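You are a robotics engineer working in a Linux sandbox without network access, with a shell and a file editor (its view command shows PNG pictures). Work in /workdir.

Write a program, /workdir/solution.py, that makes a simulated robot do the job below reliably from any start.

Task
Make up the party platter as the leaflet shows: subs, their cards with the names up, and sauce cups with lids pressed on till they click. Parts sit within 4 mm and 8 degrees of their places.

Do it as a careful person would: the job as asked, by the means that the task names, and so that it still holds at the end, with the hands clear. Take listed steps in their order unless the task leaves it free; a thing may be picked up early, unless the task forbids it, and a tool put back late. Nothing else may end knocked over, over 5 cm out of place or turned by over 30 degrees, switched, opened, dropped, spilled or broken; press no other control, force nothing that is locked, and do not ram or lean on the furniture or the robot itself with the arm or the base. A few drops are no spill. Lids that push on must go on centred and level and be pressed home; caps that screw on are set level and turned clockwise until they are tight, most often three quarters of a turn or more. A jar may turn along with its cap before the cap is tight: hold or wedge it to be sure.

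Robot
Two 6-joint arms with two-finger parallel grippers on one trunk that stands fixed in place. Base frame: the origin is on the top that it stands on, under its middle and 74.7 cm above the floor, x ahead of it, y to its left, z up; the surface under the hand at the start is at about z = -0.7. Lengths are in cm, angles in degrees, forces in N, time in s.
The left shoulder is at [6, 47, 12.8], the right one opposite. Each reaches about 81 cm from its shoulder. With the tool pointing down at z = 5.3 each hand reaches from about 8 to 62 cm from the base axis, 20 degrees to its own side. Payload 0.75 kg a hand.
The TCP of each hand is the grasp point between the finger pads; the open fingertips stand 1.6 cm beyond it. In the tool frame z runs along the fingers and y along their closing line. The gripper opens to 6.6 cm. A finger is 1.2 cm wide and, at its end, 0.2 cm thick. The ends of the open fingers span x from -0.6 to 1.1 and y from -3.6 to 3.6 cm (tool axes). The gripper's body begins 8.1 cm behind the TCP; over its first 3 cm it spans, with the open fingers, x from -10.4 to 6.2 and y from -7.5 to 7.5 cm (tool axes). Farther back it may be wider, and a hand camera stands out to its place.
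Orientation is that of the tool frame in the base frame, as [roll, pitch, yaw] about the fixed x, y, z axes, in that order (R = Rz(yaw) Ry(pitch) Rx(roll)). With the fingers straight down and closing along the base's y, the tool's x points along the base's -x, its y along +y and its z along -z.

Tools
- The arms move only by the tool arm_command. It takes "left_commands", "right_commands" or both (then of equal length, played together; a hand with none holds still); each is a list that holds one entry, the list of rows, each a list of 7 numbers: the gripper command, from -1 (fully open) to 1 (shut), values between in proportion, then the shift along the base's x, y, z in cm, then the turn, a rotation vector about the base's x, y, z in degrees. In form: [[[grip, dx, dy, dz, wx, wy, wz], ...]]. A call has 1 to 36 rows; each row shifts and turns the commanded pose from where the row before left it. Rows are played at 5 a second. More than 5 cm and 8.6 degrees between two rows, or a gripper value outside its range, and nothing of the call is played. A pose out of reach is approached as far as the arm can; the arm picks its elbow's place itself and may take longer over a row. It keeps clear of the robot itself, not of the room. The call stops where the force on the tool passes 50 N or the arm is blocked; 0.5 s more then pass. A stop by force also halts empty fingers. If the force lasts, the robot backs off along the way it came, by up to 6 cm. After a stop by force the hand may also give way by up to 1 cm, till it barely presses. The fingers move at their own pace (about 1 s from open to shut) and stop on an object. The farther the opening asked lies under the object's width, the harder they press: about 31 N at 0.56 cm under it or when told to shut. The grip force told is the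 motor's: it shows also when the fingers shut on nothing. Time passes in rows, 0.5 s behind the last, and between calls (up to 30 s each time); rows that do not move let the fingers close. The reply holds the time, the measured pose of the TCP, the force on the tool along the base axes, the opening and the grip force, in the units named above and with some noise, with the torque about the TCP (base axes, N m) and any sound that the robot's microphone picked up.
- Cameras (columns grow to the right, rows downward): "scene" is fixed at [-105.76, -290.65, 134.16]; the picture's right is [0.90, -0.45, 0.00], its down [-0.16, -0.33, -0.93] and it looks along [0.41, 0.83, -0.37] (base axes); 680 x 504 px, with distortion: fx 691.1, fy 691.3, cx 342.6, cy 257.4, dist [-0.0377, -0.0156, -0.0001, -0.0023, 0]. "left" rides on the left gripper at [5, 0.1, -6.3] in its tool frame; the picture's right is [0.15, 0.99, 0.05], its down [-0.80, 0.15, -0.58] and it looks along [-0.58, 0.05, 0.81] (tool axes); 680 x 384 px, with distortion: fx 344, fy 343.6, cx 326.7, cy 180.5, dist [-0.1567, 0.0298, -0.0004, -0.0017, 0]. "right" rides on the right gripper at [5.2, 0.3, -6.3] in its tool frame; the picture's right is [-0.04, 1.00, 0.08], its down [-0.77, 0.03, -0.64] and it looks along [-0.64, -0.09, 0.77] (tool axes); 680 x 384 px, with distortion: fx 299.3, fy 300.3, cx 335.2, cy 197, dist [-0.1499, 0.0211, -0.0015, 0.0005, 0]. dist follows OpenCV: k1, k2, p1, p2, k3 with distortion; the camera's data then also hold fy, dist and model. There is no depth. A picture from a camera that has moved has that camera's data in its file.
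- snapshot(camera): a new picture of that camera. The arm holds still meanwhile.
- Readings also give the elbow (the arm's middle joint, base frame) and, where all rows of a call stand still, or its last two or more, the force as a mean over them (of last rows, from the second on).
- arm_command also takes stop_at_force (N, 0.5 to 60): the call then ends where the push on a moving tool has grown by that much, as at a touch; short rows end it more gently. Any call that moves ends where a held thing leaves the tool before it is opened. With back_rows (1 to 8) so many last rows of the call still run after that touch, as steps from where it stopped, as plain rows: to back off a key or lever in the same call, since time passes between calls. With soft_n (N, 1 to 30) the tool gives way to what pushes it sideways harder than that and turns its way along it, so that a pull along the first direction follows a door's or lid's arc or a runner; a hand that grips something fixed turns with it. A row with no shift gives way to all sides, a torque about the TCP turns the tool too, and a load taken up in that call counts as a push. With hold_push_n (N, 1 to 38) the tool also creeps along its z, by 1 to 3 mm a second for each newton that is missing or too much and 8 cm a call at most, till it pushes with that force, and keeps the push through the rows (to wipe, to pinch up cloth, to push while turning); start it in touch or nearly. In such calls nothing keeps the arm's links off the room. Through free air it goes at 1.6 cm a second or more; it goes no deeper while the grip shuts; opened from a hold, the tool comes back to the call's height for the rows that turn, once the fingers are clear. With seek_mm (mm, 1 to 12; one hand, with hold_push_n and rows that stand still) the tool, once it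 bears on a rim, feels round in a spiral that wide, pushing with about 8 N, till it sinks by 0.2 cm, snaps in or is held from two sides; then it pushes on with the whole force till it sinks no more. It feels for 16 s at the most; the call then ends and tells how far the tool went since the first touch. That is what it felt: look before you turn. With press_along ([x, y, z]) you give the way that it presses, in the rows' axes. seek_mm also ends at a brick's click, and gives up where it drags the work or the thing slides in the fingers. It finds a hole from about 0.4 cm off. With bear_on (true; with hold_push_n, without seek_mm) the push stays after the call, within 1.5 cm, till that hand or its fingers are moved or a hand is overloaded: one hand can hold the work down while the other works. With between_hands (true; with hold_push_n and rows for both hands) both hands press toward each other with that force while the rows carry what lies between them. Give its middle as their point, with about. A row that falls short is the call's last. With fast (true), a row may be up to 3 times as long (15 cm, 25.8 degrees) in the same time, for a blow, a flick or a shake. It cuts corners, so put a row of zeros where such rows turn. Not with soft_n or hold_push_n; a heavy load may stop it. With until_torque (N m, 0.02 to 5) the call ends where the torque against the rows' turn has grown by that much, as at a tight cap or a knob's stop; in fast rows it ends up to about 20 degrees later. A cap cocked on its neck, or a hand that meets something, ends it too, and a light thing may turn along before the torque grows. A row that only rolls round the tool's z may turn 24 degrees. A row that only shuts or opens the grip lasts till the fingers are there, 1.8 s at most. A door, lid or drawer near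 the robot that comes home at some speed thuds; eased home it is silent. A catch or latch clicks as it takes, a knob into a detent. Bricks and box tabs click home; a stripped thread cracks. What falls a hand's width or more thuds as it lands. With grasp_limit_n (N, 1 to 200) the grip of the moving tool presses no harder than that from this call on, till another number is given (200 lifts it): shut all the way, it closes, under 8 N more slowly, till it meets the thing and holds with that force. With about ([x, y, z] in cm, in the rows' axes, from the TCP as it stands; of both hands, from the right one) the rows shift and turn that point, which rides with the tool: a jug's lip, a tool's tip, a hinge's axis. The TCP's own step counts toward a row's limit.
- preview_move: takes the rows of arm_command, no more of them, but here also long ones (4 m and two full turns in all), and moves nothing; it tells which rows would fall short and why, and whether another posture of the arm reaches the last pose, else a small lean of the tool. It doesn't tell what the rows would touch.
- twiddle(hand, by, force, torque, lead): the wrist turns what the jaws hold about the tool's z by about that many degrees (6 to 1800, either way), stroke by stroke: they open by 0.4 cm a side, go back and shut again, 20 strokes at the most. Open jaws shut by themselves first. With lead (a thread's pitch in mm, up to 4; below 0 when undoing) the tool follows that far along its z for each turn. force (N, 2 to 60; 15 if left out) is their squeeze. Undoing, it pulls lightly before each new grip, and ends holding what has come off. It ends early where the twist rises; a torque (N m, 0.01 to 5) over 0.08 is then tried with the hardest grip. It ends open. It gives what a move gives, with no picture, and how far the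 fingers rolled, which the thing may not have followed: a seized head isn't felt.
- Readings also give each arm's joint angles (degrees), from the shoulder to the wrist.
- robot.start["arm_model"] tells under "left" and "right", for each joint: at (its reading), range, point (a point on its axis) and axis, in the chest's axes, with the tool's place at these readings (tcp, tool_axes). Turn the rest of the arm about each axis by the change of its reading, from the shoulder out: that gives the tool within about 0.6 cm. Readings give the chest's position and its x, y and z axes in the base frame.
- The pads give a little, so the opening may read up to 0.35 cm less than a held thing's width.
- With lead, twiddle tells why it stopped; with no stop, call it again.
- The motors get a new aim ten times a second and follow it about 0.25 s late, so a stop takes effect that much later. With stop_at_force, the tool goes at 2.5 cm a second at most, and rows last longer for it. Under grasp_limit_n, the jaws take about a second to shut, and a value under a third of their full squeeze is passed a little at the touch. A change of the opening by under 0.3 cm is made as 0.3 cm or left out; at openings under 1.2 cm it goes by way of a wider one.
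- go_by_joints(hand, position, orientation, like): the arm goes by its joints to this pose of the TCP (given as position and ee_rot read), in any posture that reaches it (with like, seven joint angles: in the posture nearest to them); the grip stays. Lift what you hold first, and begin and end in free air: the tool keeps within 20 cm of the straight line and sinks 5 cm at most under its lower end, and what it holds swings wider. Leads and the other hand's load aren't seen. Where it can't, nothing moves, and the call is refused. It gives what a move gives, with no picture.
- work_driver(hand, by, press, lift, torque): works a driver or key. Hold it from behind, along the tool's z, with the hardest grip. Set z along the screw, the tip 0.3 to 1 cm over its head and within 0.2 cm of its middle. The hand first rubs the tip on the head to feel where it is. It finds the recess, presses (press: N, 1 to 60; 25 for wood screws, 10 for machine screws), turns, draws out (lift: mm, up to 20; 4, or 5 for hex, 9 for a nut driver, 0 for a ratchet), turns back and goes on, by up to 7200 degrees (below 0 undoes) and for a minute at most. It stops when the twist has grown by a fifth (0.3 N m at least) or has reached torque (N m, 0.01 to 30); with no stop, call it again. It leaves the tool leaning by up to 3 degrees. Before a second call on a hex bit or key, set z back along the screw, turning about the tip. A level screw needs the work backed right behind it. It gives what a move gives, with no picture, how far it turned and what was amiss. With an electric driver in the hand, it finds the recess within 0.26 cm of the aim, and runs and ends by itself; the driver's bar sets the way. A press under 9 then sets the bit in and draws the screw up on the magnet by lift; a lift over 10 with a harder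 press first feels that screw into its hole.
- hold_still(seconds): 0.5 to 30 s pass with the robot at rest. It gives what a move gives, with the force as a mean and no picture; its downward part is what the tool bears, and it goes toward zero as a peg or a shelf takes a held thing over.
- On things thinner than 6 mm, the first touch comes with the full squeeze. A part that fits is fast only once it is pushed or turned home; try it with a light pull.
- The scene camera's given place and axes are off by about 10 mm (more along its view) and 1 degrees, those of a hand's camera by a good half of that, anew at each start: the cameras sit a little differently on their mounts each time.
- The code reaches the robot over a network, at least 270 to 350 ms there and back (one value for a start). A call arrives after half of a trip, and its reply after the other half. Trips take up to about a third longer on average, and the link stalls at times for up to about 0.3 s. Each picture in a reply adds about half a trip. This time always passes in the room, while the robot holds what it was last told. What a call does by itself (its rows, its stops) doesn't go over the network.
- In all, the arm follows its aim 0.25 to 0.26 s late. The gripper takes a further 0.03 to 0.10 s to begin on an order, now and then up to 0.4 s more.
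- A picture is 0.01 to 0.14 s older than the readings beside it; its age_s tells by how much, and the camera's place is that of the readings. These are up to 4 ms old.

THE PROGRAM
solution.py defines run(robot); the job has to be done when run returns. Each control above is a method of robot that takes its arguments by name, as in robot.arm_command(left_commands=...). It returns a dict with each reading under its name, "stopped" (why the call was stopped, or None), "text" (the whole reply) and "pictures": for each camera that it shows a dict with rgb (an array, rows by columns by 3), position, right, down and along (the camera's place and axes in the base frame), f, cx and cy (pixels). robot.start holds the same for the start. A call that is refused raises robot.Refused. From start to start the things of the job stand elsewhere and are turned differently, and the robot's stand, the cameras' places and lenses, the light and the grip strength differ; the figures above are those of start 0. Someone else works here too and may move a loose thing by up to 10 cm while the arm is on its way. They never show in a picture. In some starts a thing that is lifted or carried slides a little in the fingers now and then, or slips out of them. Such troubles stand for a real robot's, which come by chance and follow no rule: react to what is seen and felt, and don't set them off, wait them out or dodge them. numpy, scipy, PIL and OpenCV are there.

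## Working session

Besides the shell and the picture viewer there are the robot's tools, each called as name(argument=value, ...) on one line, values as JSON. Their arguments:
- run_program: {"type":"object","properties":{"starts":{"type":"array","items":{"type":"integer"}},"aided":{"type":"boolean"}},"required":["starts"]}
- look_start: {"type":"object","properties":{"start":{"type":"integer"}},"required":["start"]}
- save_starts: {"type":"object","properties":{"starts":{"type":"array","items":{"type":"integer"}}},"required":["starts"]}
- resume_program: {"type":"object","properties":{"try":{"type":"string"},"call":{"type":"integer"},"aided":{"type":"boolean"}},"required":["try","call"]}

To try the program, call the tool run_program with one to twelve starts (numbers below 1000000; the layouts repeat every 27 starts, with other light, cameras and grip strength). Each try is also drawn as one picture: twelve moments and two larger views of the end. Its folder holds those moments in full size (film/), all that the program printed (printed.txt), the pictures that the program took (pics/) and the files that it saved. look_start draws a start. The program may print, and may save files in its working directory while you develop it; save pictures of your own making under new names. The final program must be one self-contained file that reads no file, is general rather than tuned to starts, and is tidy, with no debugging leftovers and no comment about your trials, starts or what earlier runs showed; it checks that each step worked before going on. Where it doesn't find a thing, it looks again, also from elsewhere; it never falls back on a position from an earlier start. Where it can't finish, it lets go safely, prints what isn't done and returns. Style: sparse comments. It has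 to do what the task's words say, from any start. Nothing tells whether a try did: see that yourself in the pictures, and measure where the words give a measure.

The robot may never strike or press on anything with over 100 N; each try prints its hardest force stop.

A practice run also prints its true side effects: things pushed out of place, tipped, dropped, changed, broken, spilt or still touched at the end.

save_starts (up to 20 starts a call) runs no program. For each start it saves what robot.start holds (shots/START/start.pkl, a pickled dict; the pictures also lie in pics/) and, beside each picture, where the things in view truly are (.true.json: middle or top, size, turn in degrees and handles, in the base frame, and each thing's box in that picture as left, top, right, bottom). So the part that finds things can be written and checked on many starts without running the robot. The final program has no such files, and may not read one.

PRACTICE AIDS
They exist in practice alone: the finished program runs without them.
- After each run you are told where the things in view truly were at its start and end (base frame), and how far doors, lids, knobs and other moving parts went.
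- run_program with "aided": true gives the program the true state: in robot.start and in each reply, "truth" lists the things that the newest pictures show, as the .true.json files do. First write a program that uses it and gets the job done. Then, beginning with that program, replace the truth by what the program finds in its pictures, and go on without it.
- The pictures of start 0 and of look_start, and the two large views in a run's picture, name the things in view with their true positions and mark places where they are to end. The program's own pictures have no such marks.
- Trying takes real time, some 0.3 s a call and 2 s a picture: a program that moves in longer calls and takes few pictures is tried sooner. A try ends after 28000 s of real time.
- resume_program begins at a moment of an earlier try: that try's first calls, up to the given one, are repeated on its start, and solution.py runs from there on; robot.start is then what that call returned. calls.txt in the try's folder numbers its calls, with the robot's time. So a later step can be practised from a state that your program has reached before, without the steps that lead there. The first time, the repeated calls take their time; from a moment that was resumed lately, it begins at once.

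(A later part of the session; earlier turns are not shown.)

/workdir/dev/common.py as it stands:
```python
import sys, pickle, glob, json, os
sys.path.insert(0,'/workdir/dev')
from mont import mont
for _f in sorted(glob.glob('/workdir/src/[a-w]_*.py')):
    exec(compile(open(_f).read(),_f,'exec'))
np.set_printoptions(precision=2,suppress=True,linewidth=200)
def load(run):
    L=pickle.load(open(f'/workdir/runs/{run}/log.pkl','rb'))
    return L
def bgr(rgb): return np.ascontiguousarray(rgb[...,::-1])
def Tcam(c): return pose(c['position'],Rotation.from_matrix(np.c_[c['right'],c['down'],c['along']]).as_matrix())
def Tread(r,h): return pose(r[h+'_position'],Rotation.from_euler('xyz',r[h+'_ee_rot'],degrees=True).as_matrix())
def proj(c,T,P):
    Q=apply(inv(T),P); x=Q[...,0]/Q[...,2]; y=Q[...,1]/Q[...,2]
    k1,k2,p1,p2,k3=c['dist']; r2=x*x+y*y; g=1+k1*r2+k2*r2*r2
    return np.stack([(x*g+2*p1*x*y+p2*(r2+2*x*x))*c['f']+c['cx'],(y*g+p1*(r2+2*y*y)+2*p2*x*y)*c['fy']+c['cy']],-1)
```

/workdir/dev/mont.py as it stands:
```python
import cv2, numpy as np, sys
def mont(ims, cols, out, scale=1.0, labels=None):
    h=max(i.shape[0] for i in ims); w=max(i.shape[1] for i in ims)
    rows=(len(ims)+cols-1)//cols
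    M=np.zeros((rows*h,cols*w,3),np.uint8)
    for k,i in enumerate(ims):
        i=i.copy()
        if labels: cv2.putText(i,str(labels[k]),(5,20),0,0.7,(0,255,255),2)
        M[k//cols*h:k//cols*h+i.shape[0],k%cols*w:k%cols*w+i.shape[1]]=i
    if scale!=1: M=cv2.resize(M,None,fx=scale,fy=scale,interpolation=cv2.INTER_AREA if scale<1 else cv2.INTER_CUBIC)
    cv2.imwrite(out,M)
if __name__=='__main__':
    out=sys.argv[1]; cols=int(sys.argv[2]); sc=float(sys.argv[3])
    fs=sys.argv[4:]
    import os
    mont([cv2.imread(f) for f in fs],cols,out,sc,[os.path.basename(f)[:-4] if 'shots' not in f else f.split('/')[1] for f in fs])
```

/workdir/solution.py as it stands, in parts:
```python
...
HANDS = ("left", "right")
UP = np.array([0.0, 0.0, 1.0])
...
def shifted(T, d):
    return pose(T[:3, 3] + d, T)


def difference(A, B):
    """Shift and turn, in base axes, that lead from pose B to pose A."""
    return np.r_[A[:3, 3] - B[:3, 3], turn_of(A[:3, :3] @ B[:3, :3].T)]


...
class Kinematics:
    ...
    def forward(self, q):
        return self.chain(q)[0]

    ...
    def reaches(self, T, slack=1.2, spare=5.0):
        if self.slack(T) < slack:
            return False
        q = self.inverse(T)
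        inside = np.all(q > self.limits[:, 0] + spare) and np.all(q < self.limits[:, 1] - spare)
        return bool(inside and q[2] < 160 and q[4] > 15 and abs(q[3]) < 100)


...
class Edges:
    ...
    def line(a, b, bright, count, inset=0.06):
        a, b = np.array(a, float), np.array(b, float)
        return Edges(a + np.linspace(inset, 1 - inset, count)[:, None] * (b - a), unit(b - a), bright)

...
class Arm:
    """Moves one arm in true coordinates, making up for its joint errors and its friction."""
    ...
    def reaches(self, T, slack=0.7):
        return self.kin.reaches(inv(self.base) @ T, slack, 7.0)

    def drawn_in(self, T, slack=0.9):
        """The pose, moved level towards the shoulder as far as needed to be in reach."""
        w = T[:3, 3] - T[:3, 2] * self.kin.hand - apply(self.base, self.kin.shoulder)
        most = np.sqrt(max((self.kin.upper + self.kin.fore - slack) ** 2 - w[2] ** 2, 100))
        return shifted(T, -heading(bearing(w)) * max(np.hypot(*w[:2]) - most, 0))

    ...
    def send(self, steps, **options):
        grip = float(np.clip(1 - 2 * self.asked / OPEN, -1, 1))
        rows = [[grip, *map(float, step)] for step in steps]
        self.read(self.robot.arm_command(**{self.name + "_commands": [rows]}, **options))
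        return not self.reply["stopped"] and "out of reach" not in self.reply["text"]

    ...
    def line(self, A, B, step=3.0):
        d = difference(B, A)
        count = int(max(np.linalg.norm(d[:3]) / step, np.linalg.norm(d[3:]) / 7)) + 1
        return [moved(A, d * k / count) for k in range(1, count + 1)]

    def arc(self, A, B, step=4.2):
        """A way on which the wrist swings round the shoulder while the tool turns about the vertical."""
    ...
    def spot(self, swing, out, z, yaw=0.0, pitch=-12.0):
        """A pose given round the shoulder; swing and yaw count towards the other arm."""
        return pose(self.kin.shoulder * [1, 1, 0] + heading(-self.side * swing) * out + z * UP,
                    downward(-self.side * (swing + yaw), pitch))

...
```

View /workdir/start0/pics/000_scene.png

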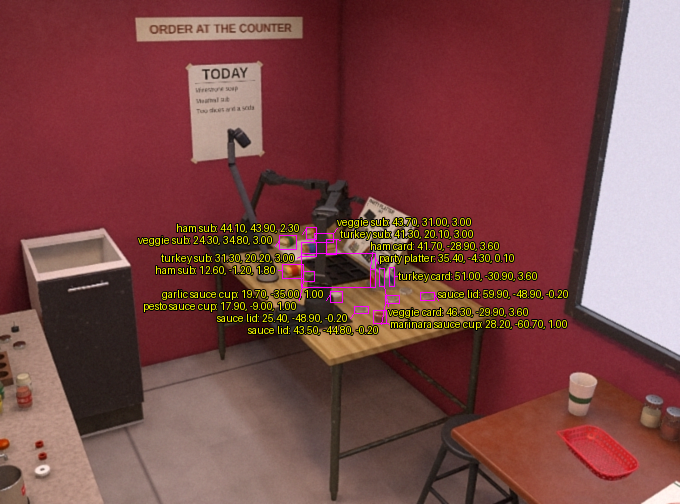

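View /workdir/start0/pics/000_right.png

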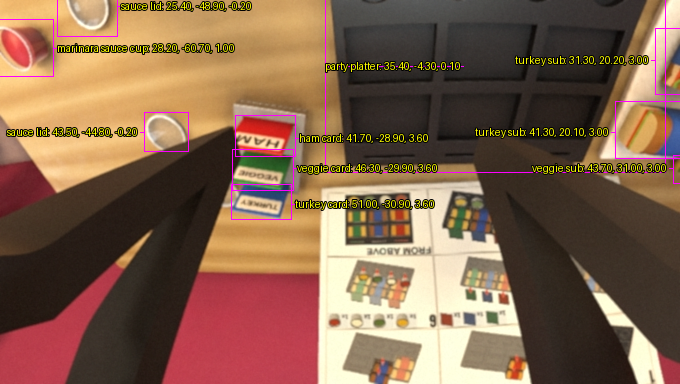

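View /workdir/start0/pics/000_left.png

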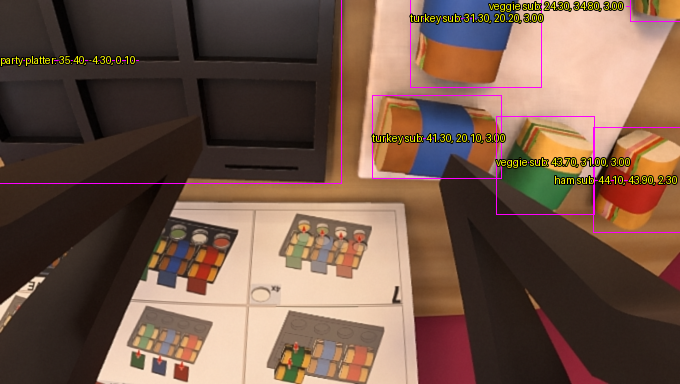

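```bash
cd /workdir && python3 dev/lay.py && cat > /tmp/mv.py <<'E'
import sys; sys.path.insert(0,'/workdir/dev')
from common import *
for run in ('007_start0','007_start16'):
    L=load(run)
    print(run)
    for m in L['moves']:
        print(m[0][0], 'dq',np.round(m[2]-m[1]), 'err',m[3]-m[2],'drag',m[5], 'pose',m[6][:3])
E
python3 /tmp/mv.py
```

```text
007_start0
l dq [-0.  1. -9. -0.  8. -0.] err [-0.04  0.02 -0.17  0.13 -0.06  0.01] drag [0.28 0.28 0.55 0.7  0.15 0.4 ] pose [ 0.05 -0.05  0.06]
l dq [ 45. -30.  35.   4.   5.  71.] err [ 0.97  0.98 -1.31 -0.44  1.45  0.77] drag [0.28 0.28 0.54 0.7  0.15 0.4 ] pose [0.14 0.31 0.21]
l dq [14. -1.  1.  0. -1. -1.] err [-0.08 -0.45  0.57  0.03  0.06 -0.13] drag [0.21 0.74 1.16 0.73 0.04 0.34] pose [-0.29 -0.07 -0.03]
l dq [15.  0. -1. -0. -0.  0.] err [-0.13  0.19 -0.64 -1.34 -0.12  0.07] drag [0.21 0.67 1.07 0.73 0.07 0.28] pose [ 0.45 -0.37  0.17]
r dq [ 0.  0. -0.  0.  0.  0.] err [-0.02 -0.03  0.   -0.11  0.02 -0.  ] drag [0.28 0.28 0.55 0.7  0.15 0.4 ] pose [ 0.03 -0.04  0.02]
r dq [-42. -13.  18.  -4.   5. -68.] err [-0.9   0.56 -0.38  0.48  0.7  -0.47] drag [0.28 0.28 0.55 0.7  0.15 0.4 ] pose [ 0.03 -0.27 -0.06]
r dq [-14.  -1.   0.  -0.  -1.   0.] err [ 0.07 -0.13 -0.01 -0.34  0.07 -0.27] drag [0.21 0.32 0.58 0.74 0.1  0.37] pose [-0.06 -0.07  0.08]
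r dq [-15.   0.   0.   0.  -0.   0.] err [-0.04 -0.15  0.08  1.26  0.08  0.13] drag [0.22 0.31 0.58 0.71 0.13 0.49] pose [0.07 0.4  0.02]
l dq [ -7.  29. -32.  -2.   4. -18.] err [ 0.07 -0.2   0.48 -1.01 -0.6  -0.1 ] drag [0.23 0.61 0.87 0.73 0.07 0.28] pose [ 0.11 -0.26 -0.11]
l dq [-25.   0.  -0.   1.   1.   0.] err [-0.47  0.19 -0.24  0.31  0.09 -0.2 ] drag [0.26 0.64 0.94 0.24 0.24 0.26] pose [ 0.02 -0.25 -0.02]
l dq [-10. -28.  28.  -0.   0.   0.] err [-0.   -0.31  0.24 -0.    0.49 -0.2 ] drag [0.18 0.64 0.91 0.16 0.23 0.26] pose [-0.29  0.1   0.08]
l dq [-12.  28. -28.   0.  -1.   0.] err [ 0.06  0.21 -0.1  -0.02 -0.39 -0.2 ] drag [0.18 0.56 0.85 0.16 0.18 0.26] pose [ 0.19 -0.08 -0.14]
l dq [-18. -28.  28.   0.   1.   0.] err [ 0.29  0.1  -0.36 -0.11  0.68 -0.1 ] drag [0.18 0.51 0.82 0.16 0.21 0.26] pose [0.01 0.16 0.16]
l dq [ -5.  28. -27.   0.  -1.   0.] err [ 0.03 -0.22  0.66  0.21 -1.    0.1 ] drag [0.21 0.53 0.9  0.16 0.16 0.26] pose [ 0.15 -0.05 -0.2 ]
l dq [-20. -28.  27.  -0.   1.  -0.] err [ 0.1   0.29 -0.4  -0.2   0.97 -0.3 ] drag [0.21 0.58 1.05 0.16 0.24 0.26] pose [-0.06  0.14  0.11]
l dq [-20.  -1.   7.   0.  -7.   0.] err [ 0.07 -0.11 -0.07  0.18  0.01  0.3 ] drag [0.22 0.64 1.13 0.16 0.16 0.26] pose [0.1  0.   0.09]
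l dq [ 15.  29. -34.  -0.   5.  -0.] err [-0.11  0.82 -0.98 -0.1  -0.37 -0.2 ] drag [0.22 0.63 1.14 0.16 0.16 0.17] pose [-0.02 -0.54 -0.19]
l dq [ 16.   6.   5.  -2. -39. -92.] err [-0.32  0.28  0.89  1.06  1.2  -0.51] drag [0.27 0.42 0.9  0.16 0.25 0.13] pose [-0.26  0.66 -0.9 ]
l dq [-10.  12. -13.  21.  12.  30.] err [ 0.05  0.31 -1.04 -0.45  1.02  0.5 ] drag [0.31 0.39 0.7  0.02 0.53 0.07] pose [-0.09 -0.    0.19]
l dq [ 28.  -5.  -5. -42.  19.  59.] err [ 0.84  2.37 -2.35 -1.45  1.25 -1.4 ] drag [0.33 0.36 0.48 0.07 0.31 0.02] pose [ 0.55 -0.12 -0.74]
l dq [-14. -33.  60.  22. -61.   1.] err [ 0.08 -0.84 -0.59 -1.    0.76  1.53] drag [0.14 1.03 0.21 0.02 0.16 0.19] pose [-0.17 -0.09  0.94]
l dq [-10.  34. -49.  20.  39.   3.] err [-0.03  0.42  0.62 -0.23  0.34  1.15] drag [0.16 0.92 0.35 0.24 0.36 0.59] pose [-0.21  0.29 -0.75]
l dq [ 26.  -0.  -8. -38.  10.  57.] err [ 0.64  1.5  -2.26 -1.68  1.85 -1.04] drag [0.15 0.81 0.49 0.27 0.28 0.33] pose [ 0.13 -0.02 -0.05]
l dq [-15. -12.  25.  25. -30.  28.] err [ 0.18  1.56 -1.19 -1.12  0.94  0.73] drag [0.02 0.81 0.23 0.02 0.07 0.45] pose [-0.08 -0.22 -0.88]
l dq [-0. -0. -7.  1.  4. 39.] err [ 0.12  1.64 -1.22 -1.32  1.29  0.45] drag [0.06 1.15 0.53 0.26 0.31 0.39] pose [-0.24 -0.22 -1.02]
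l dq [  -1.    5.  -16.   15.   14. -188.] err [-0.2   4.23 -4.83  1.02  3.98  0.13] drag [0.06 1.15 0.26 0.26 0.03 0.35] pose [ 0.19 -0.1  -1.53]
l dq [ 84. -49.  55. -17.  14.  77.] err [-0.26  0.79 -2.95 -0.87  2.46 -0.69] drag [0.04 0.23 0.02 0.15 0.02 0.39] pose [ 0.34 -0.33  1.09]
r dq [  7.  29. -32.   2.   4.  18.] err [ 0.08 -0.34  0.17 -0.31  0.03  0.2 ] drag [0.22 0.31 0.58 0.11 0.13 0.47] pose [-0.12 -0.01  0.17]
r dq [25.  0. -0.  0. -0. -0.] err [ 0.21  0.3  -0.34  0.1   0.2  -0.2 ] drag [0.18 0.47 0.66 0.16 0.12 0.45] pose [ 0.04  0.19 -0.05]
r dq [ 10. -28.  28.  -0.   0.   0.] err [ 0.01 -0.37  0.3  -0.39  0.25  0.2 ] drag [0.14 0.42 0.66 0.15 0.12 0.45] pose [-0.21 -0.2   0.07]
r dq [ 12.  28. -28.   0.  -1.  -0.] err [ 0.11 -0.31  0.22 -0.1  -0.33 -0.2 ] drag [0.14 0.31 0.58 0.15 0.09 0.45] pose [-0.03  0.04  0.1 ]
r dq [ 18. -28.  27.   0.   1.   0.] err [-0.81  0.01  0.09 -0.11  0.26 -0.4 ] drag [0.13 0.38 0.63 0.16 0.12 0.45] pose [ 0.26 -0.36 -0.03]
r dq [  6.  28. -28.   0.  -1.   0.] err [ 0.08  0.02  0.24  0.09 -0.73 -0.1 ] drag [0.2  0.38 0.61 0.16 0.1  0.45] pose [ 0.04  0.21 -0.17]
r dq [ 20. -28.  27.  -0.   1.   0.] err [-0.12  0.5  -0.71 -0.21  0.97 -0.2 ] drag [0.19 0.38 0.66 0.16 0.16 0.46] pose [ 0.12 -0.05  0.14]
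r dq [20. -1.  7.  0. -7.  0.] err [ 0.42 -0.15  0.12 -0.09 -0.12  0.1 ] drag [0.2  0.49 0.82 0.16 0.08 0.46] pose [-0.17 -0.05  0.01]
r dq [-15.  29. -34.   0.   6.  -0.] err [-0.06 -0.06  0.27  0.02 -0.92 -0.7 ] drag [0.17 0.47 0.8  0.16 0.04 0.46] pose [ 0.08  0.22 -0.14]
r dq [-20.  -7.  24.   1. -41.  89.] err [ 0.68  1.3  -0.82 -1.33  1.92  0.6 ] drag [0.14 0.49 0.87 0.16 0.26 0.46] pose [-0.23 -0.12 -0.75]
r dq [ 12.  11.  -7. -21.   9. -25.] err [-0.2  -0.01 -0.5   0.44  0.79 -0.88] drag [0.24 0.77 1.05 0.02 0.7  0.41] pose [ 0.01 -0.11  0.21]
r dq [-32.   9. -28.  42.  29. -66.] err [-0.9   1.28 -2.35  1.57  1.86  1.53] drag [0.3  0.77 0.94 0.08 0.53 0.11] pose [ 0.35 -0.16  0.27]
r dq [ 16. -42.  70. -22. -63.   1.] err [-0.36 -0.08  0.36  0.92 -0.16 -1.33] drag [0.09 0.62 0.67 0.02 0.31 0.32] pose [-0.06 -0.12 -0.15]
r dq [ 12.  31. -39. -21.  32.   2.] err [ 0.15 -0.03 -0.21  0.39  0.2  -1.34] drag [0.17 0.6  0.58 0.22 0.27 0.69] pose [-0.22  0.12  0.09]
r dq [-30.   3. -13.  38.  13. -66.] err [-0.35  1.1  -1.22  1.05  1.01  0.57] drag [0.16 0.61 0.53 0.27 0.23 0.39] pose [ 0.11  0.15 -0.18]
r dq [ 17. -14.  25. -24. -30. -23.] err [-0.51  0.31 -0.17  1.2   0.77 -1.17] drag [0.07 0.48 0.39 0.02 0.11 0.45] pose [-0.06 -0.2  -0.26]
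r dq [  0.  -0.  -6.  -1.   3. -39.] err [-0.4   0.2  -1.48  1.37  1.28 -0.87] drag [0.18 0.56 0.43 0.28 0.31 0.35] pose [0.02 0.17 0.58]
r dq [  1.   5.  -9. -14.   9. 187.] err [ 0.7   0.85  0.04 -1.28  1.6   0.68] drag [0.22 0.56 0.11 0.28 0.31 0.27] pose [-0.34 -0.23 -0.72]
r dq [-79. -28.  20.  16.  29. -77.] err [ 0.11  0.13 -1.68  1.14  1.75  1.42] drag [0.16 0.38 0.12 0.13 0.02 0.06] pose [0.09 0.44 0.79]
007_start16
l dq [ 0. -2. -3. -0.  6. -0.] err [ 0.03  1.1  -1.21 -0.02  0.63  0.01] drag [0.28 0.28 0.55 0.7  0.15 0.4 ] pose [ 0.1  -0.15 -0.39]
l dq [ 57. -46.  61.   4.  -6.  82.] err [ 1.79  1.37 -3.55 -1.09  3.21  1.28] drag [0.28 0.36 0.46 0.7  0.1  0.4 ] pose [0.26 0.47 1.13]
l dq [13. -1.  4.  1. -3. -1.] err [-0.17 -0.1   0.57  0.14  0.61  0.08] drag [0.15 0.47 2.   0.78 0.02 0.31] pose [-0.38 -0.09 -0.16]
l dq [15.  0. -1. -0. -1. -0.] err [-4.09 -0.14 -2.5  -3.17  0.25 -0.42] drag [0.16 0.46 1.9  0.77 0.31 0.34] pose [ 1.65 -2.66  1.19]
r dq [-0. -0.  0. -0.  0. -0.] err [-0.01 -0.    0.   -0.1   0.    0.  ] drag [0.28 0.28 0.55 0.7  0.15 0.4 ] pose [ 0.01 -0.04  0.  ]
r dq [ -9.  -1.   2.  -4.   9. -35.] err [ 0.06  0.29 -0.41 -0.14  0.52  0.03] drag [0.28 0.28 0.55 0.7  0.15 0.4 ] pose [ 0.02 -0.01  0.08]
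r dq [-15.  -0.   0.   0.  -1.  -0.] err [ 0.26 -0.48  0.91  1.25 -0.49 -0.07] drag [0.28 0.3  0.58 0.69 0.11 0.4 ] pose [-0.14  0.56 -0.24]
r dq [-15.   0.  -1.  -1.   0.   0.] err [-0.27 -0.09 -0.29  0.04  0.02  0.23] drag [0.3  0.26 0.51 0.69 0.02 0.4 ] pose [-0.   -0.13  0.18]
l dq [ -3.  29. -30.  -1.   4. -18.] err [-0.07 -1.34  2.82 -1.39 -1.66 -1.9 ] drag [0.49 0.46 1.15 0.77 0.36 0.34] pose [-0.28 -0.6  -0.39]
l dq [-25.   1.  -3.   1.   2.   2.] err [ 1.1  -0.74  1.43  0.4  -0.25 -0.1 ] drag [0.46 1.1  1.53 0.11 0.84 0.02] pose [-0.27  0.99 -0.11]
l dq [-11. -27.  26.  -0.   1.   0.] err [ 1.07 -1.86  1.05  0.28  1.3   0.6 ] drag [0.65 1.23 1.67 0.02 0.88 0.05] pose [-0.97  0.98  0.52]
l dq [-13.  30. -29.  -0.  -2.  -1.] err [-0.26  0.33 -0.72 -0.28 -0.28  0.1 ] drag [0.76 0.68 1.36 0.09 0.75 0.05] pose [ 0.14 -0.42  0.06]
l dq [-18. -28.  28.   0.   1.  -0.] err [ 0.3  -0.37  1.17  0.1  -0.28  0.3 ] drag [0.74 0.6  1.19 0.05 0.78 0.07] pose [-0.06  0.35 -0.36]
l dq [ -5.  28. -29.  -0.  -0.  -0.] err [-0.29 -0.65  1.01  0.1  -0.66  0.  ] drag [0.76 0.52 0.93 0.03 0.8  0.07] pose [-0.24  0.03 -0.02]
l dq [-20. -27.  26.  -0.   1.  -0.] err [ 0.09 -0.84  0.55  0.2   0.98  0.1 ] drag [0.74 0.66 1.15 0.03 0.86 0.07] pose [-0.08  0.71  0.23]
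l dq [-20.   0.   6.  -0.  -7.  -0.] err [ 0.19 -0.15  0.74 -0.01 -1.64  0.3 ] drag [0.75 0.48 1.03 0.03 0.77 0.07] pose [ 0.06 -0.31 -0.37]
l dq [ 15.  29. -35.   0.   7.  -0.] err [ 1.33  0.3  -0.41  0.11 -0.54  0.3 ] drag [0.76 0.48 0.95 0.03 0.19 0.07] pose [ 1.06 -0.15 -0.07]
l dq [  6.  17. -14.  -0. -29. -88.] err [-0.48  1.59 -2.66  1.39  1.88 -0.13] drag [0.27 0.42 0.85 0.03 0.33 0.1 ] pose [ 0.04 -0.18 -0.17]
l dq [-8.  4.  3. 21.  5. 33.] err [-0.38 -0.24  0.57 -0.31 -0.26 -0.18] drag [0.34 0.24 0.52 0.02 0.76 0.09] pose [-0.47 -0.03 -0.11]
l dq [ 23.  -8.  -1. -42.  19.  53.] err [ 0.4   0.96  0.03 -0.37  1.22 -0.83] drag [0.23 0.26 0.37 0.05 0.73 0.15] pose [ 0.09  0.38 -0.74]
l dq [-11.  -8.  21.  21. -48.   3.] err [-0.2  -0.21  0.87  0.08 -0.71  0.35] drag [0.14 0.53 0.38 0.02 0.42 0.26] pose [-0.21  0.04 -0.26]
l dq [ -8.  14. -22.  19.  31.   7.] err [ 0.23 -0.62  0.41 -0.59  0.35  1.35] drag [0.1  0.5  0.19 0.02 0.26 0.35] pose [-0.03  0.27  0.31]
l dq [ 21.  -3.  -0. -37.   7.  52.] err [ 0.43  1.06 -1.32 -1.5   0.71 -0.87] drag [0.12 0.66 0.28 0.09 0.19 0.05] pose [ 0.05 -0.21 -0.14]
l dq [-12.   1.   1.  25. -19.  31.] err [ 0.6   1.65 -1.99 -1.62  1.46  1.19] drag [0.02 0.9  0.13 0.02 0.1  0.15] pose [ 0.11 -0.08 -0.67]
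l dq [-0. -5.  2.  2. -0. 38.] err [ 0.48  1.77 -2.47 -1.15  2.37  0.66] drag [0.15 0.53 0.63 0.37 0.47 0.04] pose [ 0.09  0.06 -0.56]
l dq [  -3.   -2.   -1.   17.   11. -198.] err [ -0.16  11.81 -27.47   1.68  16.97   6.27] drag [0.21 0.91 0.94 0.51 0.76 0.02] pose [-0.02 -0.13  2.5 ]
l dq [ 93. -57.  78. -19.  -3.  80.] err [-4.83 -0.28 -2.68 -1.5   1.86  3.  ] drag [0.19 2.   0.02 0.35 0.02 1.94] pose [ 1.09 -2.65  1.44]
r dq [  8.  29. -32.   4.   4.  18.] err [-0.24 -0.8   1.82  0.78 -0.96 -0.4 ] drag [0.28 0.31 0.37 0.69 0.02 0.4 ] pose [-0.26  0.15 -0.29]
r dq [25.  1. -2. -1.  1.  0.] err [ 0.19  0.11  0.01 -0.41 -0.48  0.3 ] drag [0.4  0.45 0.68 0.32 0.15 0.59] pose [ 0.18  0.04 -0.12]
r dq [ 10. -28.  27.   0.   1.  -0.] err [-0.23  0.87 -1.23  0.18  0.98 -0.9 ] drag [0.37 0.44 0.68 0.21 0.19 0.54] pose [0.22 0.02 0.19]
r dq [ 12.  27. -26.  -0.  -1.   1.] err [-0.15 -0.17  0.46 -0.12 -0.65  0.  ] drag [0.39 0.71 1.07 0.16 0.11 0.27] pose [ 0.14 -0.09 -0.13]
r dq [ 18. -28.  27.   0.   1.   0.] err [ 0.12 -0.58  0.85 -0.08 -0.    0.3 ] drag [0.4  0.75 1.18 0.16 0.16 0.27] pose [-0.27 -0.27 -0.09]
r dq [  5.  28. -28.   0.  -0.  -0.] err [ 0.29  0.18 -0.48  0.3   0.04  0.3 ] drag [0.39 0.62 0.98 0.16 0.16 0.27] pose [-0.17  0.29  0.08]
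r dq [ 20. -28.  28.  -0.   0.  -0.] err [ 0.18  0.32 -1.02 -0.11  1.11  0.3 ] drag [0.37 0.58 0.88 0.16 0.16 0.34] pose [-0.06 -0.02  0.37]
r dq [20. -1.  8.  0. -7. -0.] err [-0.6  -0.66  0.86  0.1   0.07 -0.6 ] drag [0.35 0.65 1.1  0.14 0.07 0.37] pose [ 0.29 -0.41 -0.06]
r dq [-14.  29. -35.  -0.   5.   1.] err [-0.4   0.13  0.04 -0.2  -0.66  0.4 ] drag [0.4  0.57 1.   0.14 0.09 0.32] pose [ 0.4   0.17 -0.16]
r dq [-27. -34.  57.   3. -49.  90.] err [ 0.86  0.16  0.06 -1.65  1.1   1.65] drag [0.25 0.54 1.01 0.14 0.25 0.21] pose [-0.21 -0.31 -0.21]
r dq [ 17.  14.  -5. -21.   8. -17.] err [ 0.28 -0.   -0.61  0.29  0.94 -0.16] drag [0.38 0.57 1.   0.02 0.51 0.02] pose [-0.19  0.08  0.29]
r dq [-44.   2. -17.  42.  22. -87.] err [-0.52  0.43 -1.01  0.62  1.25  0.45] drag [0.31 0.57 0.86 0.05 0.3  0.02] pose [ 0.13 -0.06  0.36]
r dq [ 23. -39.  46. -21. -44.  15.] err [-0.28 -0.3   0.39  0.9  -0.14 -1.47] drag [0.19 0.52 0.75 0.02 0.16 0.08] pose [-0.19 -0.03 -0.11]
r dq [ 16.  35. -26. -20.  19.   9.] err [ 0.07  0.76 -0.89  0.04  0.43 -0.17] drag [0.25 0.45 0.65 0.22 0.12 0.45] pose [ 0.1   0.31 -0.01]
r dq [-42.  -0.  -8.  39.  11. -87.] err [-0.95  0.39  0.18  1.03  0.49 -0.86] drag [0.24 0.28 0.46 0.23 0.03 0.47] pose [-0.01 -0.23 -0.19]
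r dq [ 24. -13.  18. -24. -26. -10.] err [-0.26  0.69 -0.24  0.87  0.78 -0.64] drag [0.02 0.28 0.48 0.02 0.02 0.26] pose [-0.16 -0.04 -0.35]
r dq [ -0.  -2.  -5.  -1.   3. -40.] err [-0.24  0.25 -0.5   1.16  0.47 -0.93] drag [0.08 0.43 0.54 0.21 0.22 0.18] pose [-0.09  0.19  0.08]
r dq [ -1.   5.  -8. -12.   6. 179.] err [ 0.96  1.17 -0.89 -1.12  1.82  0.85] drag [0.02 0.46 0.43 0.21 0.22 0.09] pose [-0.13  0.14 -0.24]
r dq [-69.   0. -16.  15.  40. -70.] err [0.36 0.24 0.65 0.72 0.32 1.57] drag [0.13 0.17 0.33 0.08 0.02 0.02] pose [-0.05  0.47 -0.4 ]
```

View /tmp/m.png

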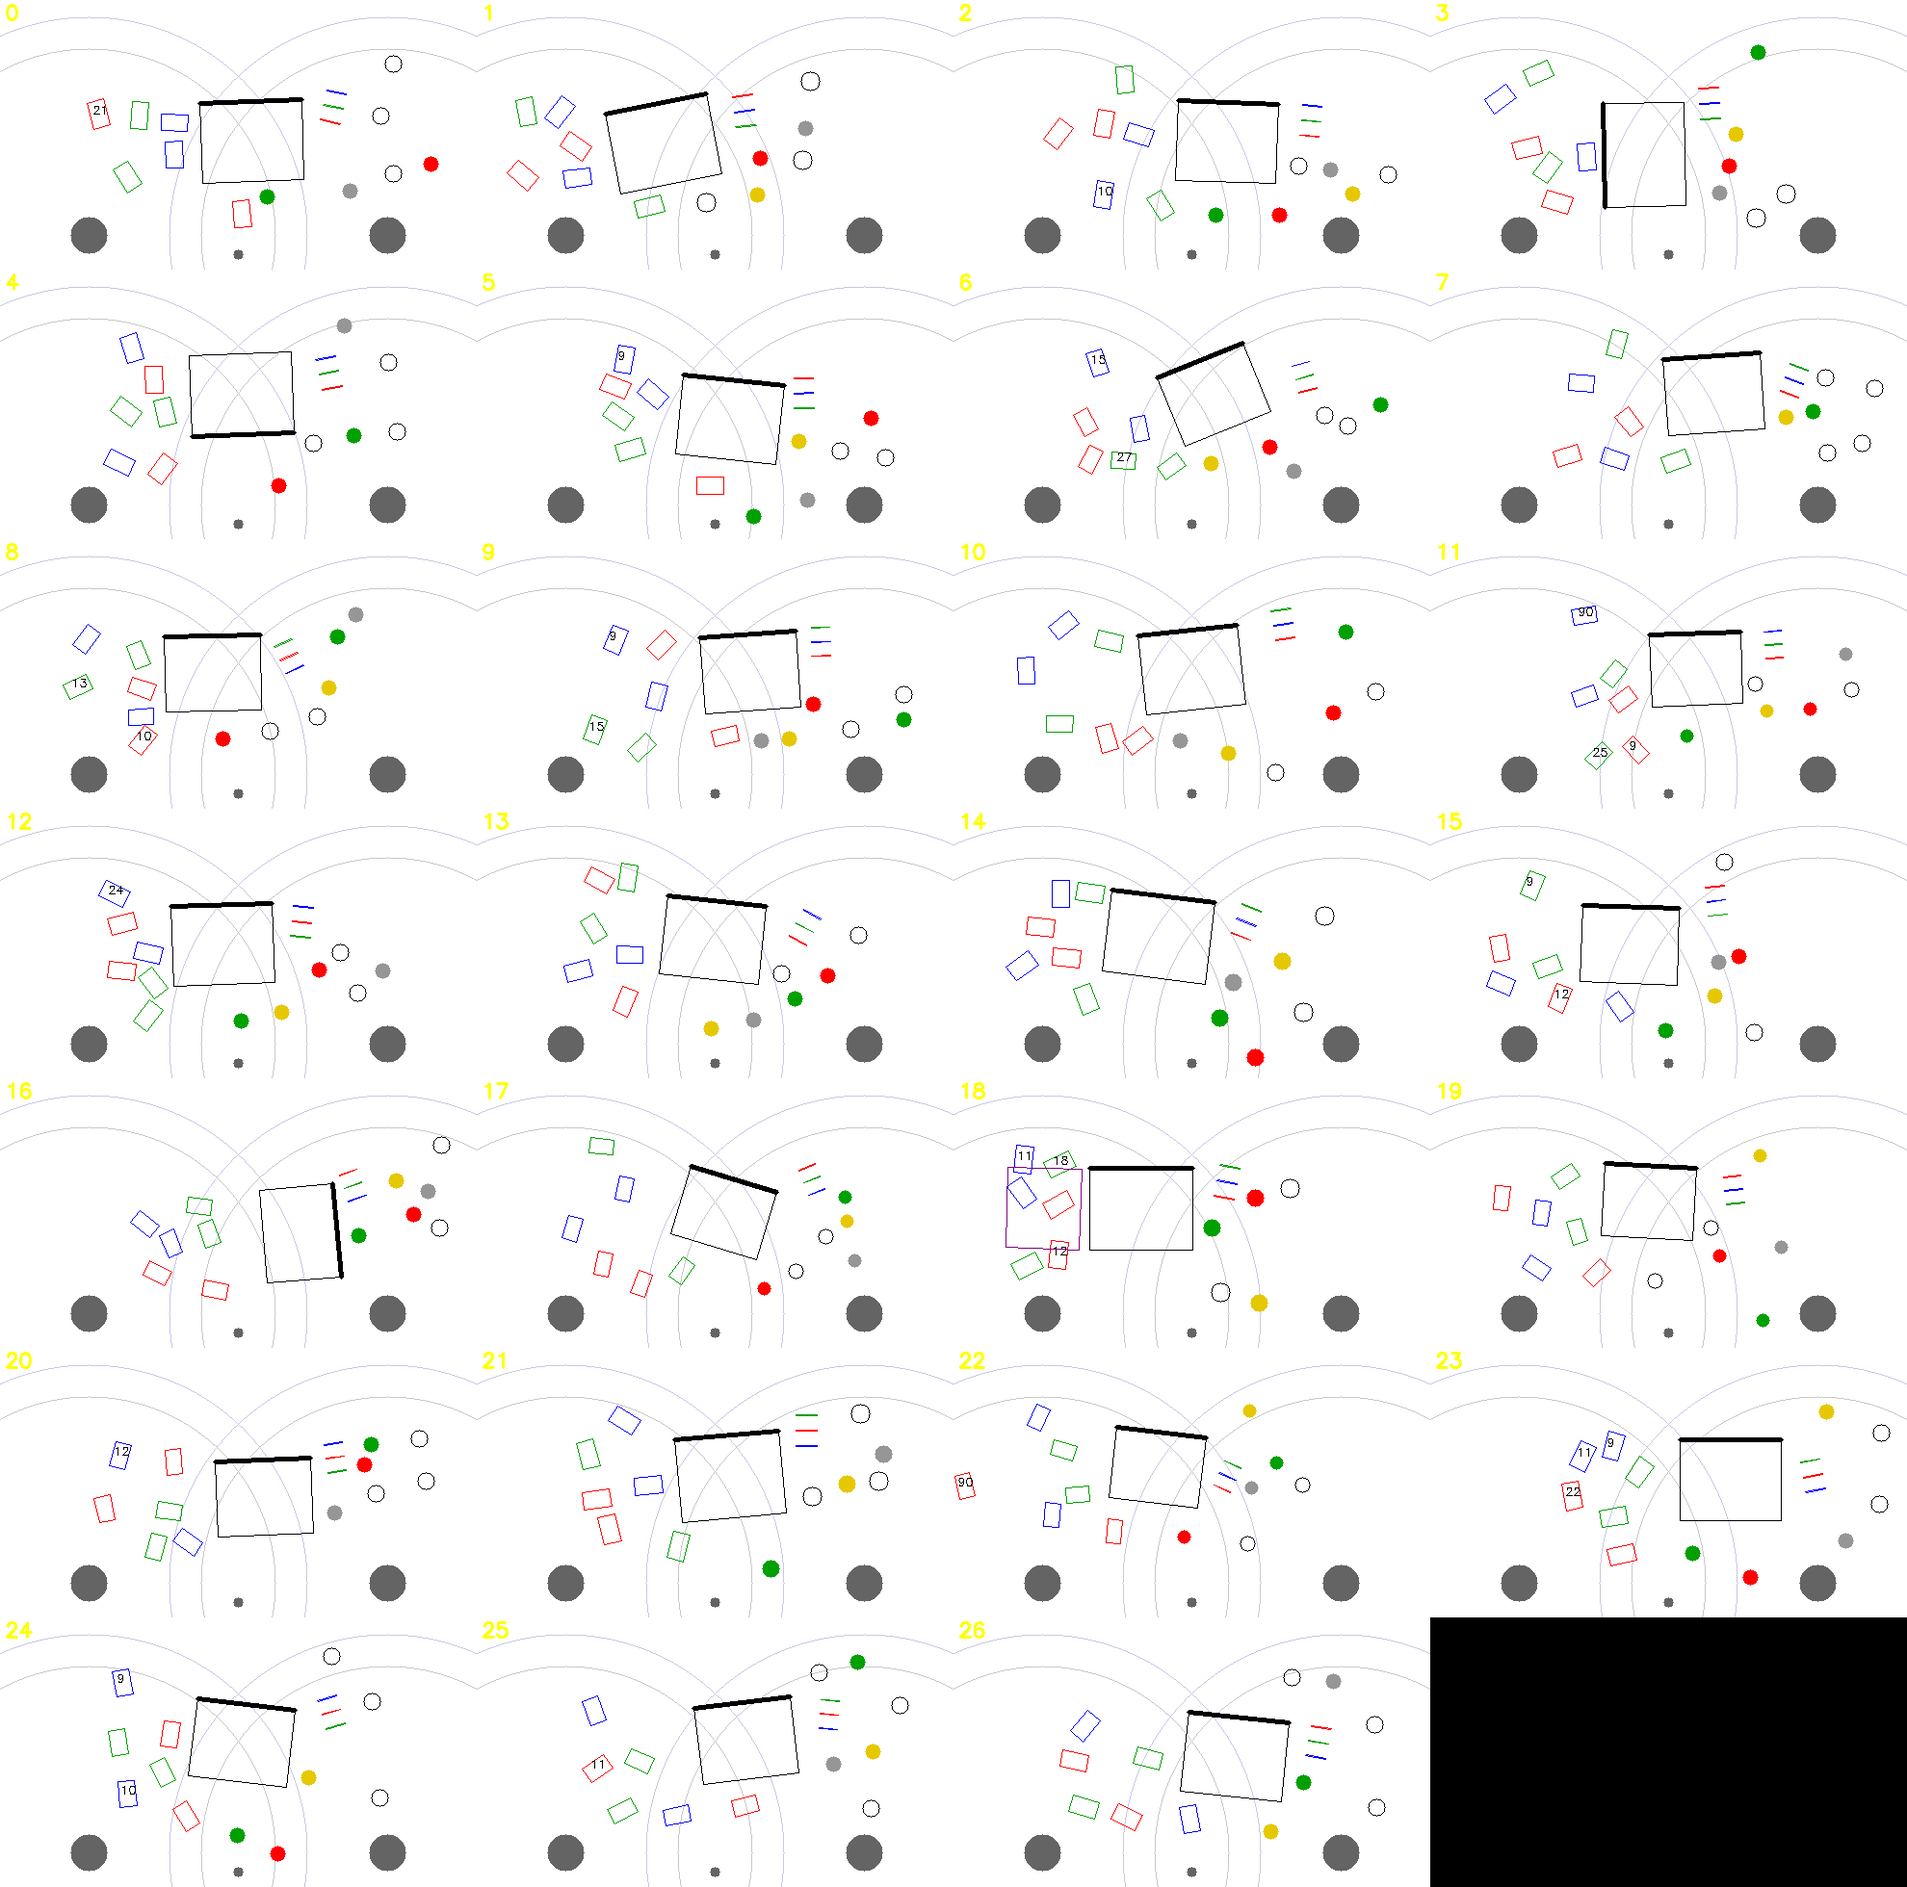

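```bash
cd /workdir && cat > src/x_exp3.py <<'E'

import pickle
def run(robot):
    log = []
    rng = np.random.default_rng(1)
    arms = [Arm(robot, n) for n in HANDS]
    for arm in arms:
        arm.cmd = arm.kin.forward(arm.q)
    def play(arm, path, rest, kind):
        steps = []
        qs = []
        for T in path:
            step = difference(T, arm.cmd)
            pieces = int(max(np.linalg.norm(step[:3]) / 4.95, np.linalg.norm(step[3:]) / 8.5)) + 1
            steps += [step / pieces] * pieces
            arm.cmd = T
        steps += [np.zeros(6)] * rest
        for k in range(0, len(steps), 36):
            if not arm.send(steps[k:k + 36]):
                print('STOP', arm.reply['text'][:200])
        log.append(dict(hand=arm.name, kind=kind, path=path, cmd=arm.cmd, q=arm.q.copy(), force=arm.force, t=arm.reply['time_s'], stopped=arm.reply['stopped'], n=len(steps)))
    for arm in arms:
        play(arm, arm.line(arm.cmd, arm.drawn_in(shifted(arm.cmd, max(24 - arm.cmd[2, 3], 0) * UP))), 1, 'up')
        play(arm, arm.arc(arm.cmd, arm.spot(-25, 28, 27, 20)), 1, 'arc')
    for arm in arms:
        n = 0
        while n < 16:
            T = arm.spot(rng.uniform(-5, 70), rng.uniform(25, 58), rng.uniform(14, 20), rng.uniform(-80, 80), rng.uniform(-10, 35))
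            if not arm.reaches(T, 1.5) or T[0, 3] > 46 and abs(T[1, 3]) < 40 or not arm.reaches(shifted(T, -4 * UP), 1.5):
                continue
            n += 1
            play(arm, arm.arc(arm.cmd, T), 0, 'arc')
            play(arm, [], 2, 'rest')
            if n % 4 == 0:
                play(arm, [], 15, 'rest2')
            T = shifted(T, -4 * UP)
            play(arm, arm.line(arm.cmd, T, 1.0), 1, 'down')
            for k in range(2):
                T = shifted(T, rng.normal(size=3) * 0.4)
                play(arm, [T], 1, 'small')
        play(arm, arm.arc(arm.cmd, arm.spot(-25, 28, 27, 20)), 1, 'arc')
    pickle.dump(dict(log=log, start={k: v for k, v in robot.start.items() if k != 'pictures'}), open('log.pkl', 'wb'))
E
cat src/[a-d]_*.py src/x_exp3.py > solution.py
```

```text
(no output)
```

run_program(starts=[0,16,5,13])

```text
start 0: the program ran to its end; ended at 311 s after 174 calls; force stops 0; side effects: none; picture: runs/008_start0/film.png
truly, at the start (base frame, cm): party platter middle [35.4, -4.3, 0.1], turned -88.0 degrees; ham sub middle [12.6, -1.2, 1.8], turned 5.0 degrees; ham sub middle [44.1, 43.9, 2.3], turned -166.0 degrees; ham card middle [41.7, -28.9, 3.6], turned -102.0 degrees; turkey sub middle [31.3, 20.2, 3.0], turned 2.0 degrees; turkey sub middle [41.3, 20.1, 3.0], turned 88.0 degrees; turkey card middle [51.0, -30.9, 3.6], turned -102.0 degrees; veggie sub middle [43.7, 31.0, 3.0], turned 176.0 degrees; veggie sub middle [24.3, 34.8, 3.0], turned 32.0 degrees; veggie card middle [46.3, -29.9, 3.6], turned -102.0 degrees; marinara sauce cup middle [28.2, -60.7, 1.0], turned -17.0 degrees; garlic sauce cup middle [19.7, -35.0, 1.0], turned -59.0 degrees; pesto sauce cup middle [17.9, -9.0, 1.0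], turned -93.0 degrees; sauce lid middle [25.4, -48.9, -0.2], turned -170.0 degrees; sauce lid middle [59.9, -48.9, -0.2], turned 13.0 degrees; sauce lid middle [43.5, -44.8, -0.2], turned -66.0 degrees
truly, at the end (base frame, cm): party platter middle [35.4, -4.3, 0.1], turned -88.0 degrees; ham sub middle [12.6, -1.2, 1.8], turned 5.0 degrees; ham sub middle [44.1, 43.9, 2.3], turned -166.0 degrees; ham card middle [41.7, -28.9, 3.6], turned -102.0 degrees; turkey sub middle [31.3, 20.2, 3.0], turned 2.0 degrees; turkey sub middle [41.3, 20.1, 3.0], turned 88.0 degrees; turkey card middle [51.0, -30.9, 3.6], turned -102.0 degrees; veggie sub middle [43.7, 31.0, 3.0], turned 176.0 degrees; veggie sub middle [24.3, 34.8, 3.0], turned 32.0 degrees; veggie card middle [46.3, -29.9, 3.6], turned -102.0 degrees; marinara sauce cup middle [28.2, -60.7, 1.0], turned -17.0 degrees; garlic sauce cup middle [19.7, -35.0, 1.0], turned -59.0 degrees; pesto sauce cup middle [17.9, -9.0, 1.0], turned -93.0 degrees; honey mustard sauce cup middle [18.8, -26.7, 1.0], turned -168.0 degrees; sauce lid middle [25.4, -48.9, -0.2], turned -170.0 degrees; sauce lid middle [59.9, -48.9, -0.2], turned 13.0 degrees

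start 16: the program ran to its end; ended at 312 s after 174 calls; force stops 0; side effects: none; picture: runs/008_start16/film.png
truly, at the start (base frame, cm): party platter middle [31.2, -19.5, 0.4], turned -175.0 degrees; ham sub middle [13.3, 7.2, 2.0], turned -101.0 degrees; ham sub middle [18.5, 25.6, 3.2], turned -117.0 degrees; ham card middle [50.4, -34.5, 3.6], turned 109.0 degrees; turkey sub middle [28.0, 21.2, 3.2], turned 23.0 degrees; turkey sub middle [34.1, 29.4, 3.2], turned -129.0 degrees; turkey card middle [42.2, -37.4, 3.6], turned 109.0 degrees; veggie sub middle [39.8, 12.3, 3.2], turned -97.0 degrees; veggie sub middle [31.0, 9.2, 3.2], turned -160.0 degrees; veggie card middle [46.3, -36.0, 3.6], turned 109.0 degrees; marinara sauce cup middle [37.1, -55.3, 1.3], turned -98.0 degrees; garlic sauce cup middle [44.5, -59.8, 1.3], turned 75.0 degrees; pesto sauce cup middle [30.6, -37.9, 1.3], turned 17.0 degrees; honey mustard sauce cup middle [47.7, -49.6, 1.3], turned -54.0 degrees; sauce lid middle [32.8, -63.3, 0.1], turned 78.0 degrees; sauce lid middle [59.0, -64.0, 0.1], turned -71.0 degrees
truly, at the end (base frame, cm): party platter middle [31.2, -19.5, 0.4], turned -175.0 degrees; ham sub middle [13.3, 7.2, 2.0], turned -101.0 degrees; ham sub middle [18.5, 25.6, 3.2], turned -117.0 degrees; ham card middle [50.4, -34.5, 3.6], turned 109.0 degrees; turkey sub middle [28.0, 21.2, 3.2], turned 23.0 degrees; turkey sub middle [34.1, 29.4, 3.2], turned -129.0 degrees; turkey card middle [42.2, -37.4, 3.6], turned 109.0 degrees; veggie sub middle [39.8, 12.3, 3.2], turned -97.0 degrees; veggie sub middle [31.0, 9.2, 3.2], turned -160.0 degrees; veggie card middle [46.3, -36.0, 3.6], turned 109.0 degrees; marinara sauce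 cup middle [37.1, -55.3, 1.3], turned -98.0 degrees; garlic sauce cup middle [44.5, -59.8, 1.3], turned 75.0 degrees; pesto sauce cup middle [30.6, -37.9, 1.3], turned 17.0 degrees; honey mustard sauce cup middle [47.7, -49.6, 1.3], turned -54.0 degrees; sauce lid middle [32.8, -63.3, 0.1], turned 78.0 degrees; sauce lid middle [59.0, -64.0, 0.1], turned -71.0 degrees

start 5: the program ran to its end; ended at 327 s after 174 calls; force stops 0; side effects: none; picture: runs/008_start5/film.png
truly, at the start (base frame, cm): party platter middle [32.7, -4.6, 0.6], turned -96.0 degrees; ham sub middle [12.0, 1.6, 2.2], turned -90.0 degrees; ham sub middle [43.2, 31.4, 3.4], turned 68.0 degrees; ham card middle [45.8, -27.9, 4.0], turned 91.0 degrees; turkey sub middle [51.6, 28.5, 2.9], turned -11.0 degrees; turkey sub middle [40.7, 19.6, 3.4], turned 49.0 degrees; turkey card middle [41.1, -27.9, 4.0], turned 91.0 degrees; veggie sub middle [33.8, 30.5, 3.4], turned -125.0 degrees; veggie sub middle [23.4, 26.7, 3.4], turned 106.0 degrees; veggie card middle [36.4, -28.0, 4.0], turned 91.0 degrees; marinara sauce cup middle [33.3, -49.2, 1.5], turned 10.0 degrees; garlic sauce cup middle [7.4, -29.0, 1.5], turned -108.0 degrees; pesto sauce cup middle [2.2, -12.1, 1.5], turned -104.0 degrees; honey mustard sauce cup middle [25.8, -26.5, 1.5], turned -84.0 degrees; sauce lid middle [20.7, -53.5, 0.2], turned 96.0 degrees; sauce lid middle [22.9, -39.5, 0.2], turned 34.0 degrees
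truly, at the end (base frame, cm): party platter middle [32.7, -4.6, 0.6], turned -96.0 degrees; ham sub middle [12.0, 1.6, 2.2], turned -90.0 degrees; ham sub middle [43.2, 31.4, 3.4], turned 68.0 degrees; ham card middle [45.8, -27.9, 4.0], turned 91.0 degrees; turkey sub middle [51.6, 28.5, 2.9], turned -11.0 degrees; turkey sub middle [40.7, 19.6, 3.4], turned 49.0 degrees; turkey card middle [41.1, -27.9, 4.0], turned 91.0 degrees; veggie sub middle [33.8, 30.5, 3.4], turned -125.0 degrees; veggie sub middle [23.4, 26.7, 3.4], turned 106.0 degrees; veggie card middle [36.4, -28.0, 4.0], turned 91.0 degrees; marinara sauce cup middle [33.3, -49.2, 1.5], turned 10.0 degrees; garlic sauce cup middle [7.4, -29.0, 1.5], turned -108.0 degrees; pesto sauce cup middle [2.2, -12.1, 1.5], turned -104.0 degrees; honey mustard sauce cup middle [25.8, -26.5, 1.5], turned -84.0 degrees; sauce lid middle [20.7, -53.5, 0.2], turned 96.0 degrees; sauce lid middle [22.9, -39.5, 0.2], turned 34.0 degrees

start 13: the program ran to its end; ended at 318 s after 174 calls; force stops 0; side effects: none; picture: runs/008_start13/film.png
truly, at the start (base frame, cm): party platter middle [38.6, 0.7, 0.3], turned -96.0 degrees; ham sub middle [19.3, 28.3, 1.9], turned 158.0 degrees; ham sub middle [57.5, 36.5, 1.9], turned -118.0 degrees; ham card middle [38.5, -26.0, 3.7], turned -119.0 degrees; turkey sub middle [29.0, 43.0, 3.2], turned 105.0 degrees; turkey sub middle [34.0, 26.8, 3.2], turned -91.0 degrees; turkey card middle [46.6, -30.5, 3.7], turned 61.0 degrees; veggie sub middle [58.4, 27.4, 1.9], turned -10.0 degrees; veggie sub middle [42.2, 38.2, 3.2], turned 31.0 degrees; veggie card middle [42.5, -28.2, 3.7], turned -119.0 degrees; marinara sauce cup middle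 [27.4, -35.4, 1.2], turned 38.0 degrees; garlic sauce cup middle [13.5, -12.0, 1.2], turned 147.0 degrees; pesto sauce cup middle [20.1, -25.2, 1.2], turned -8.0 degrees; honey mustard sauce cup middle [10.9, 1.1, 1.2], turned -113.0 degrees; sauce lid middle [28.1, -20.9, -0.1], turned 92.0 degrees; sauce lid middle [40.2, -45.1, -0.1], turned 52.0 degrees
truly, at the end (base frame, cm): party platter middle [38.6, 0.7, 0.3], turned -96.0 degrees; ham sub middle [19.3, 28.3, 1.9], turned 158.0 degrees; ham sub middle [57.5, 36.5, 1.9], turned -118.0 degrees; ham card middle [38.5, -26.0, 3.7], turned -119.0 degrees; turkey sub middle [29.0, 43.0, 3.2], turned 105.0 degrees; turkey sub middle [34.0, 26.8, 3.2], turned -91.0 degrees; turkey card middle [46.6, -30.5, 3.7], turned 61.0 degrees; veggie sub middle [58.4, 27.4, 1.9], turned -10.0 degrees; veggie sub middle [42.2, 38.2, 3.2], turned 31.0 degrees; veggie card middle [42.5, -28.2, 3.7], turned -119.0 degrees; marinara sauce cup middle [27.4, -35.4, 1.2], turned 38.0 degrees; garlic sauce cup middle [13.5, -12.0, 1.2], turned 147.0 degrees; pesto sauce cup middle [20.1, -25.2, 1.2], turned -8.0 degrees; honey mustard sauce cup middle [10.9, 1.1, 1.2], turned -113.0 degrees; sauce lid middle [28.1, -20.9, -0.1], turned 92.0 degrees; sauce lid middle [40.2, -45.1, -0.1], turned 52.0 degrees
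```

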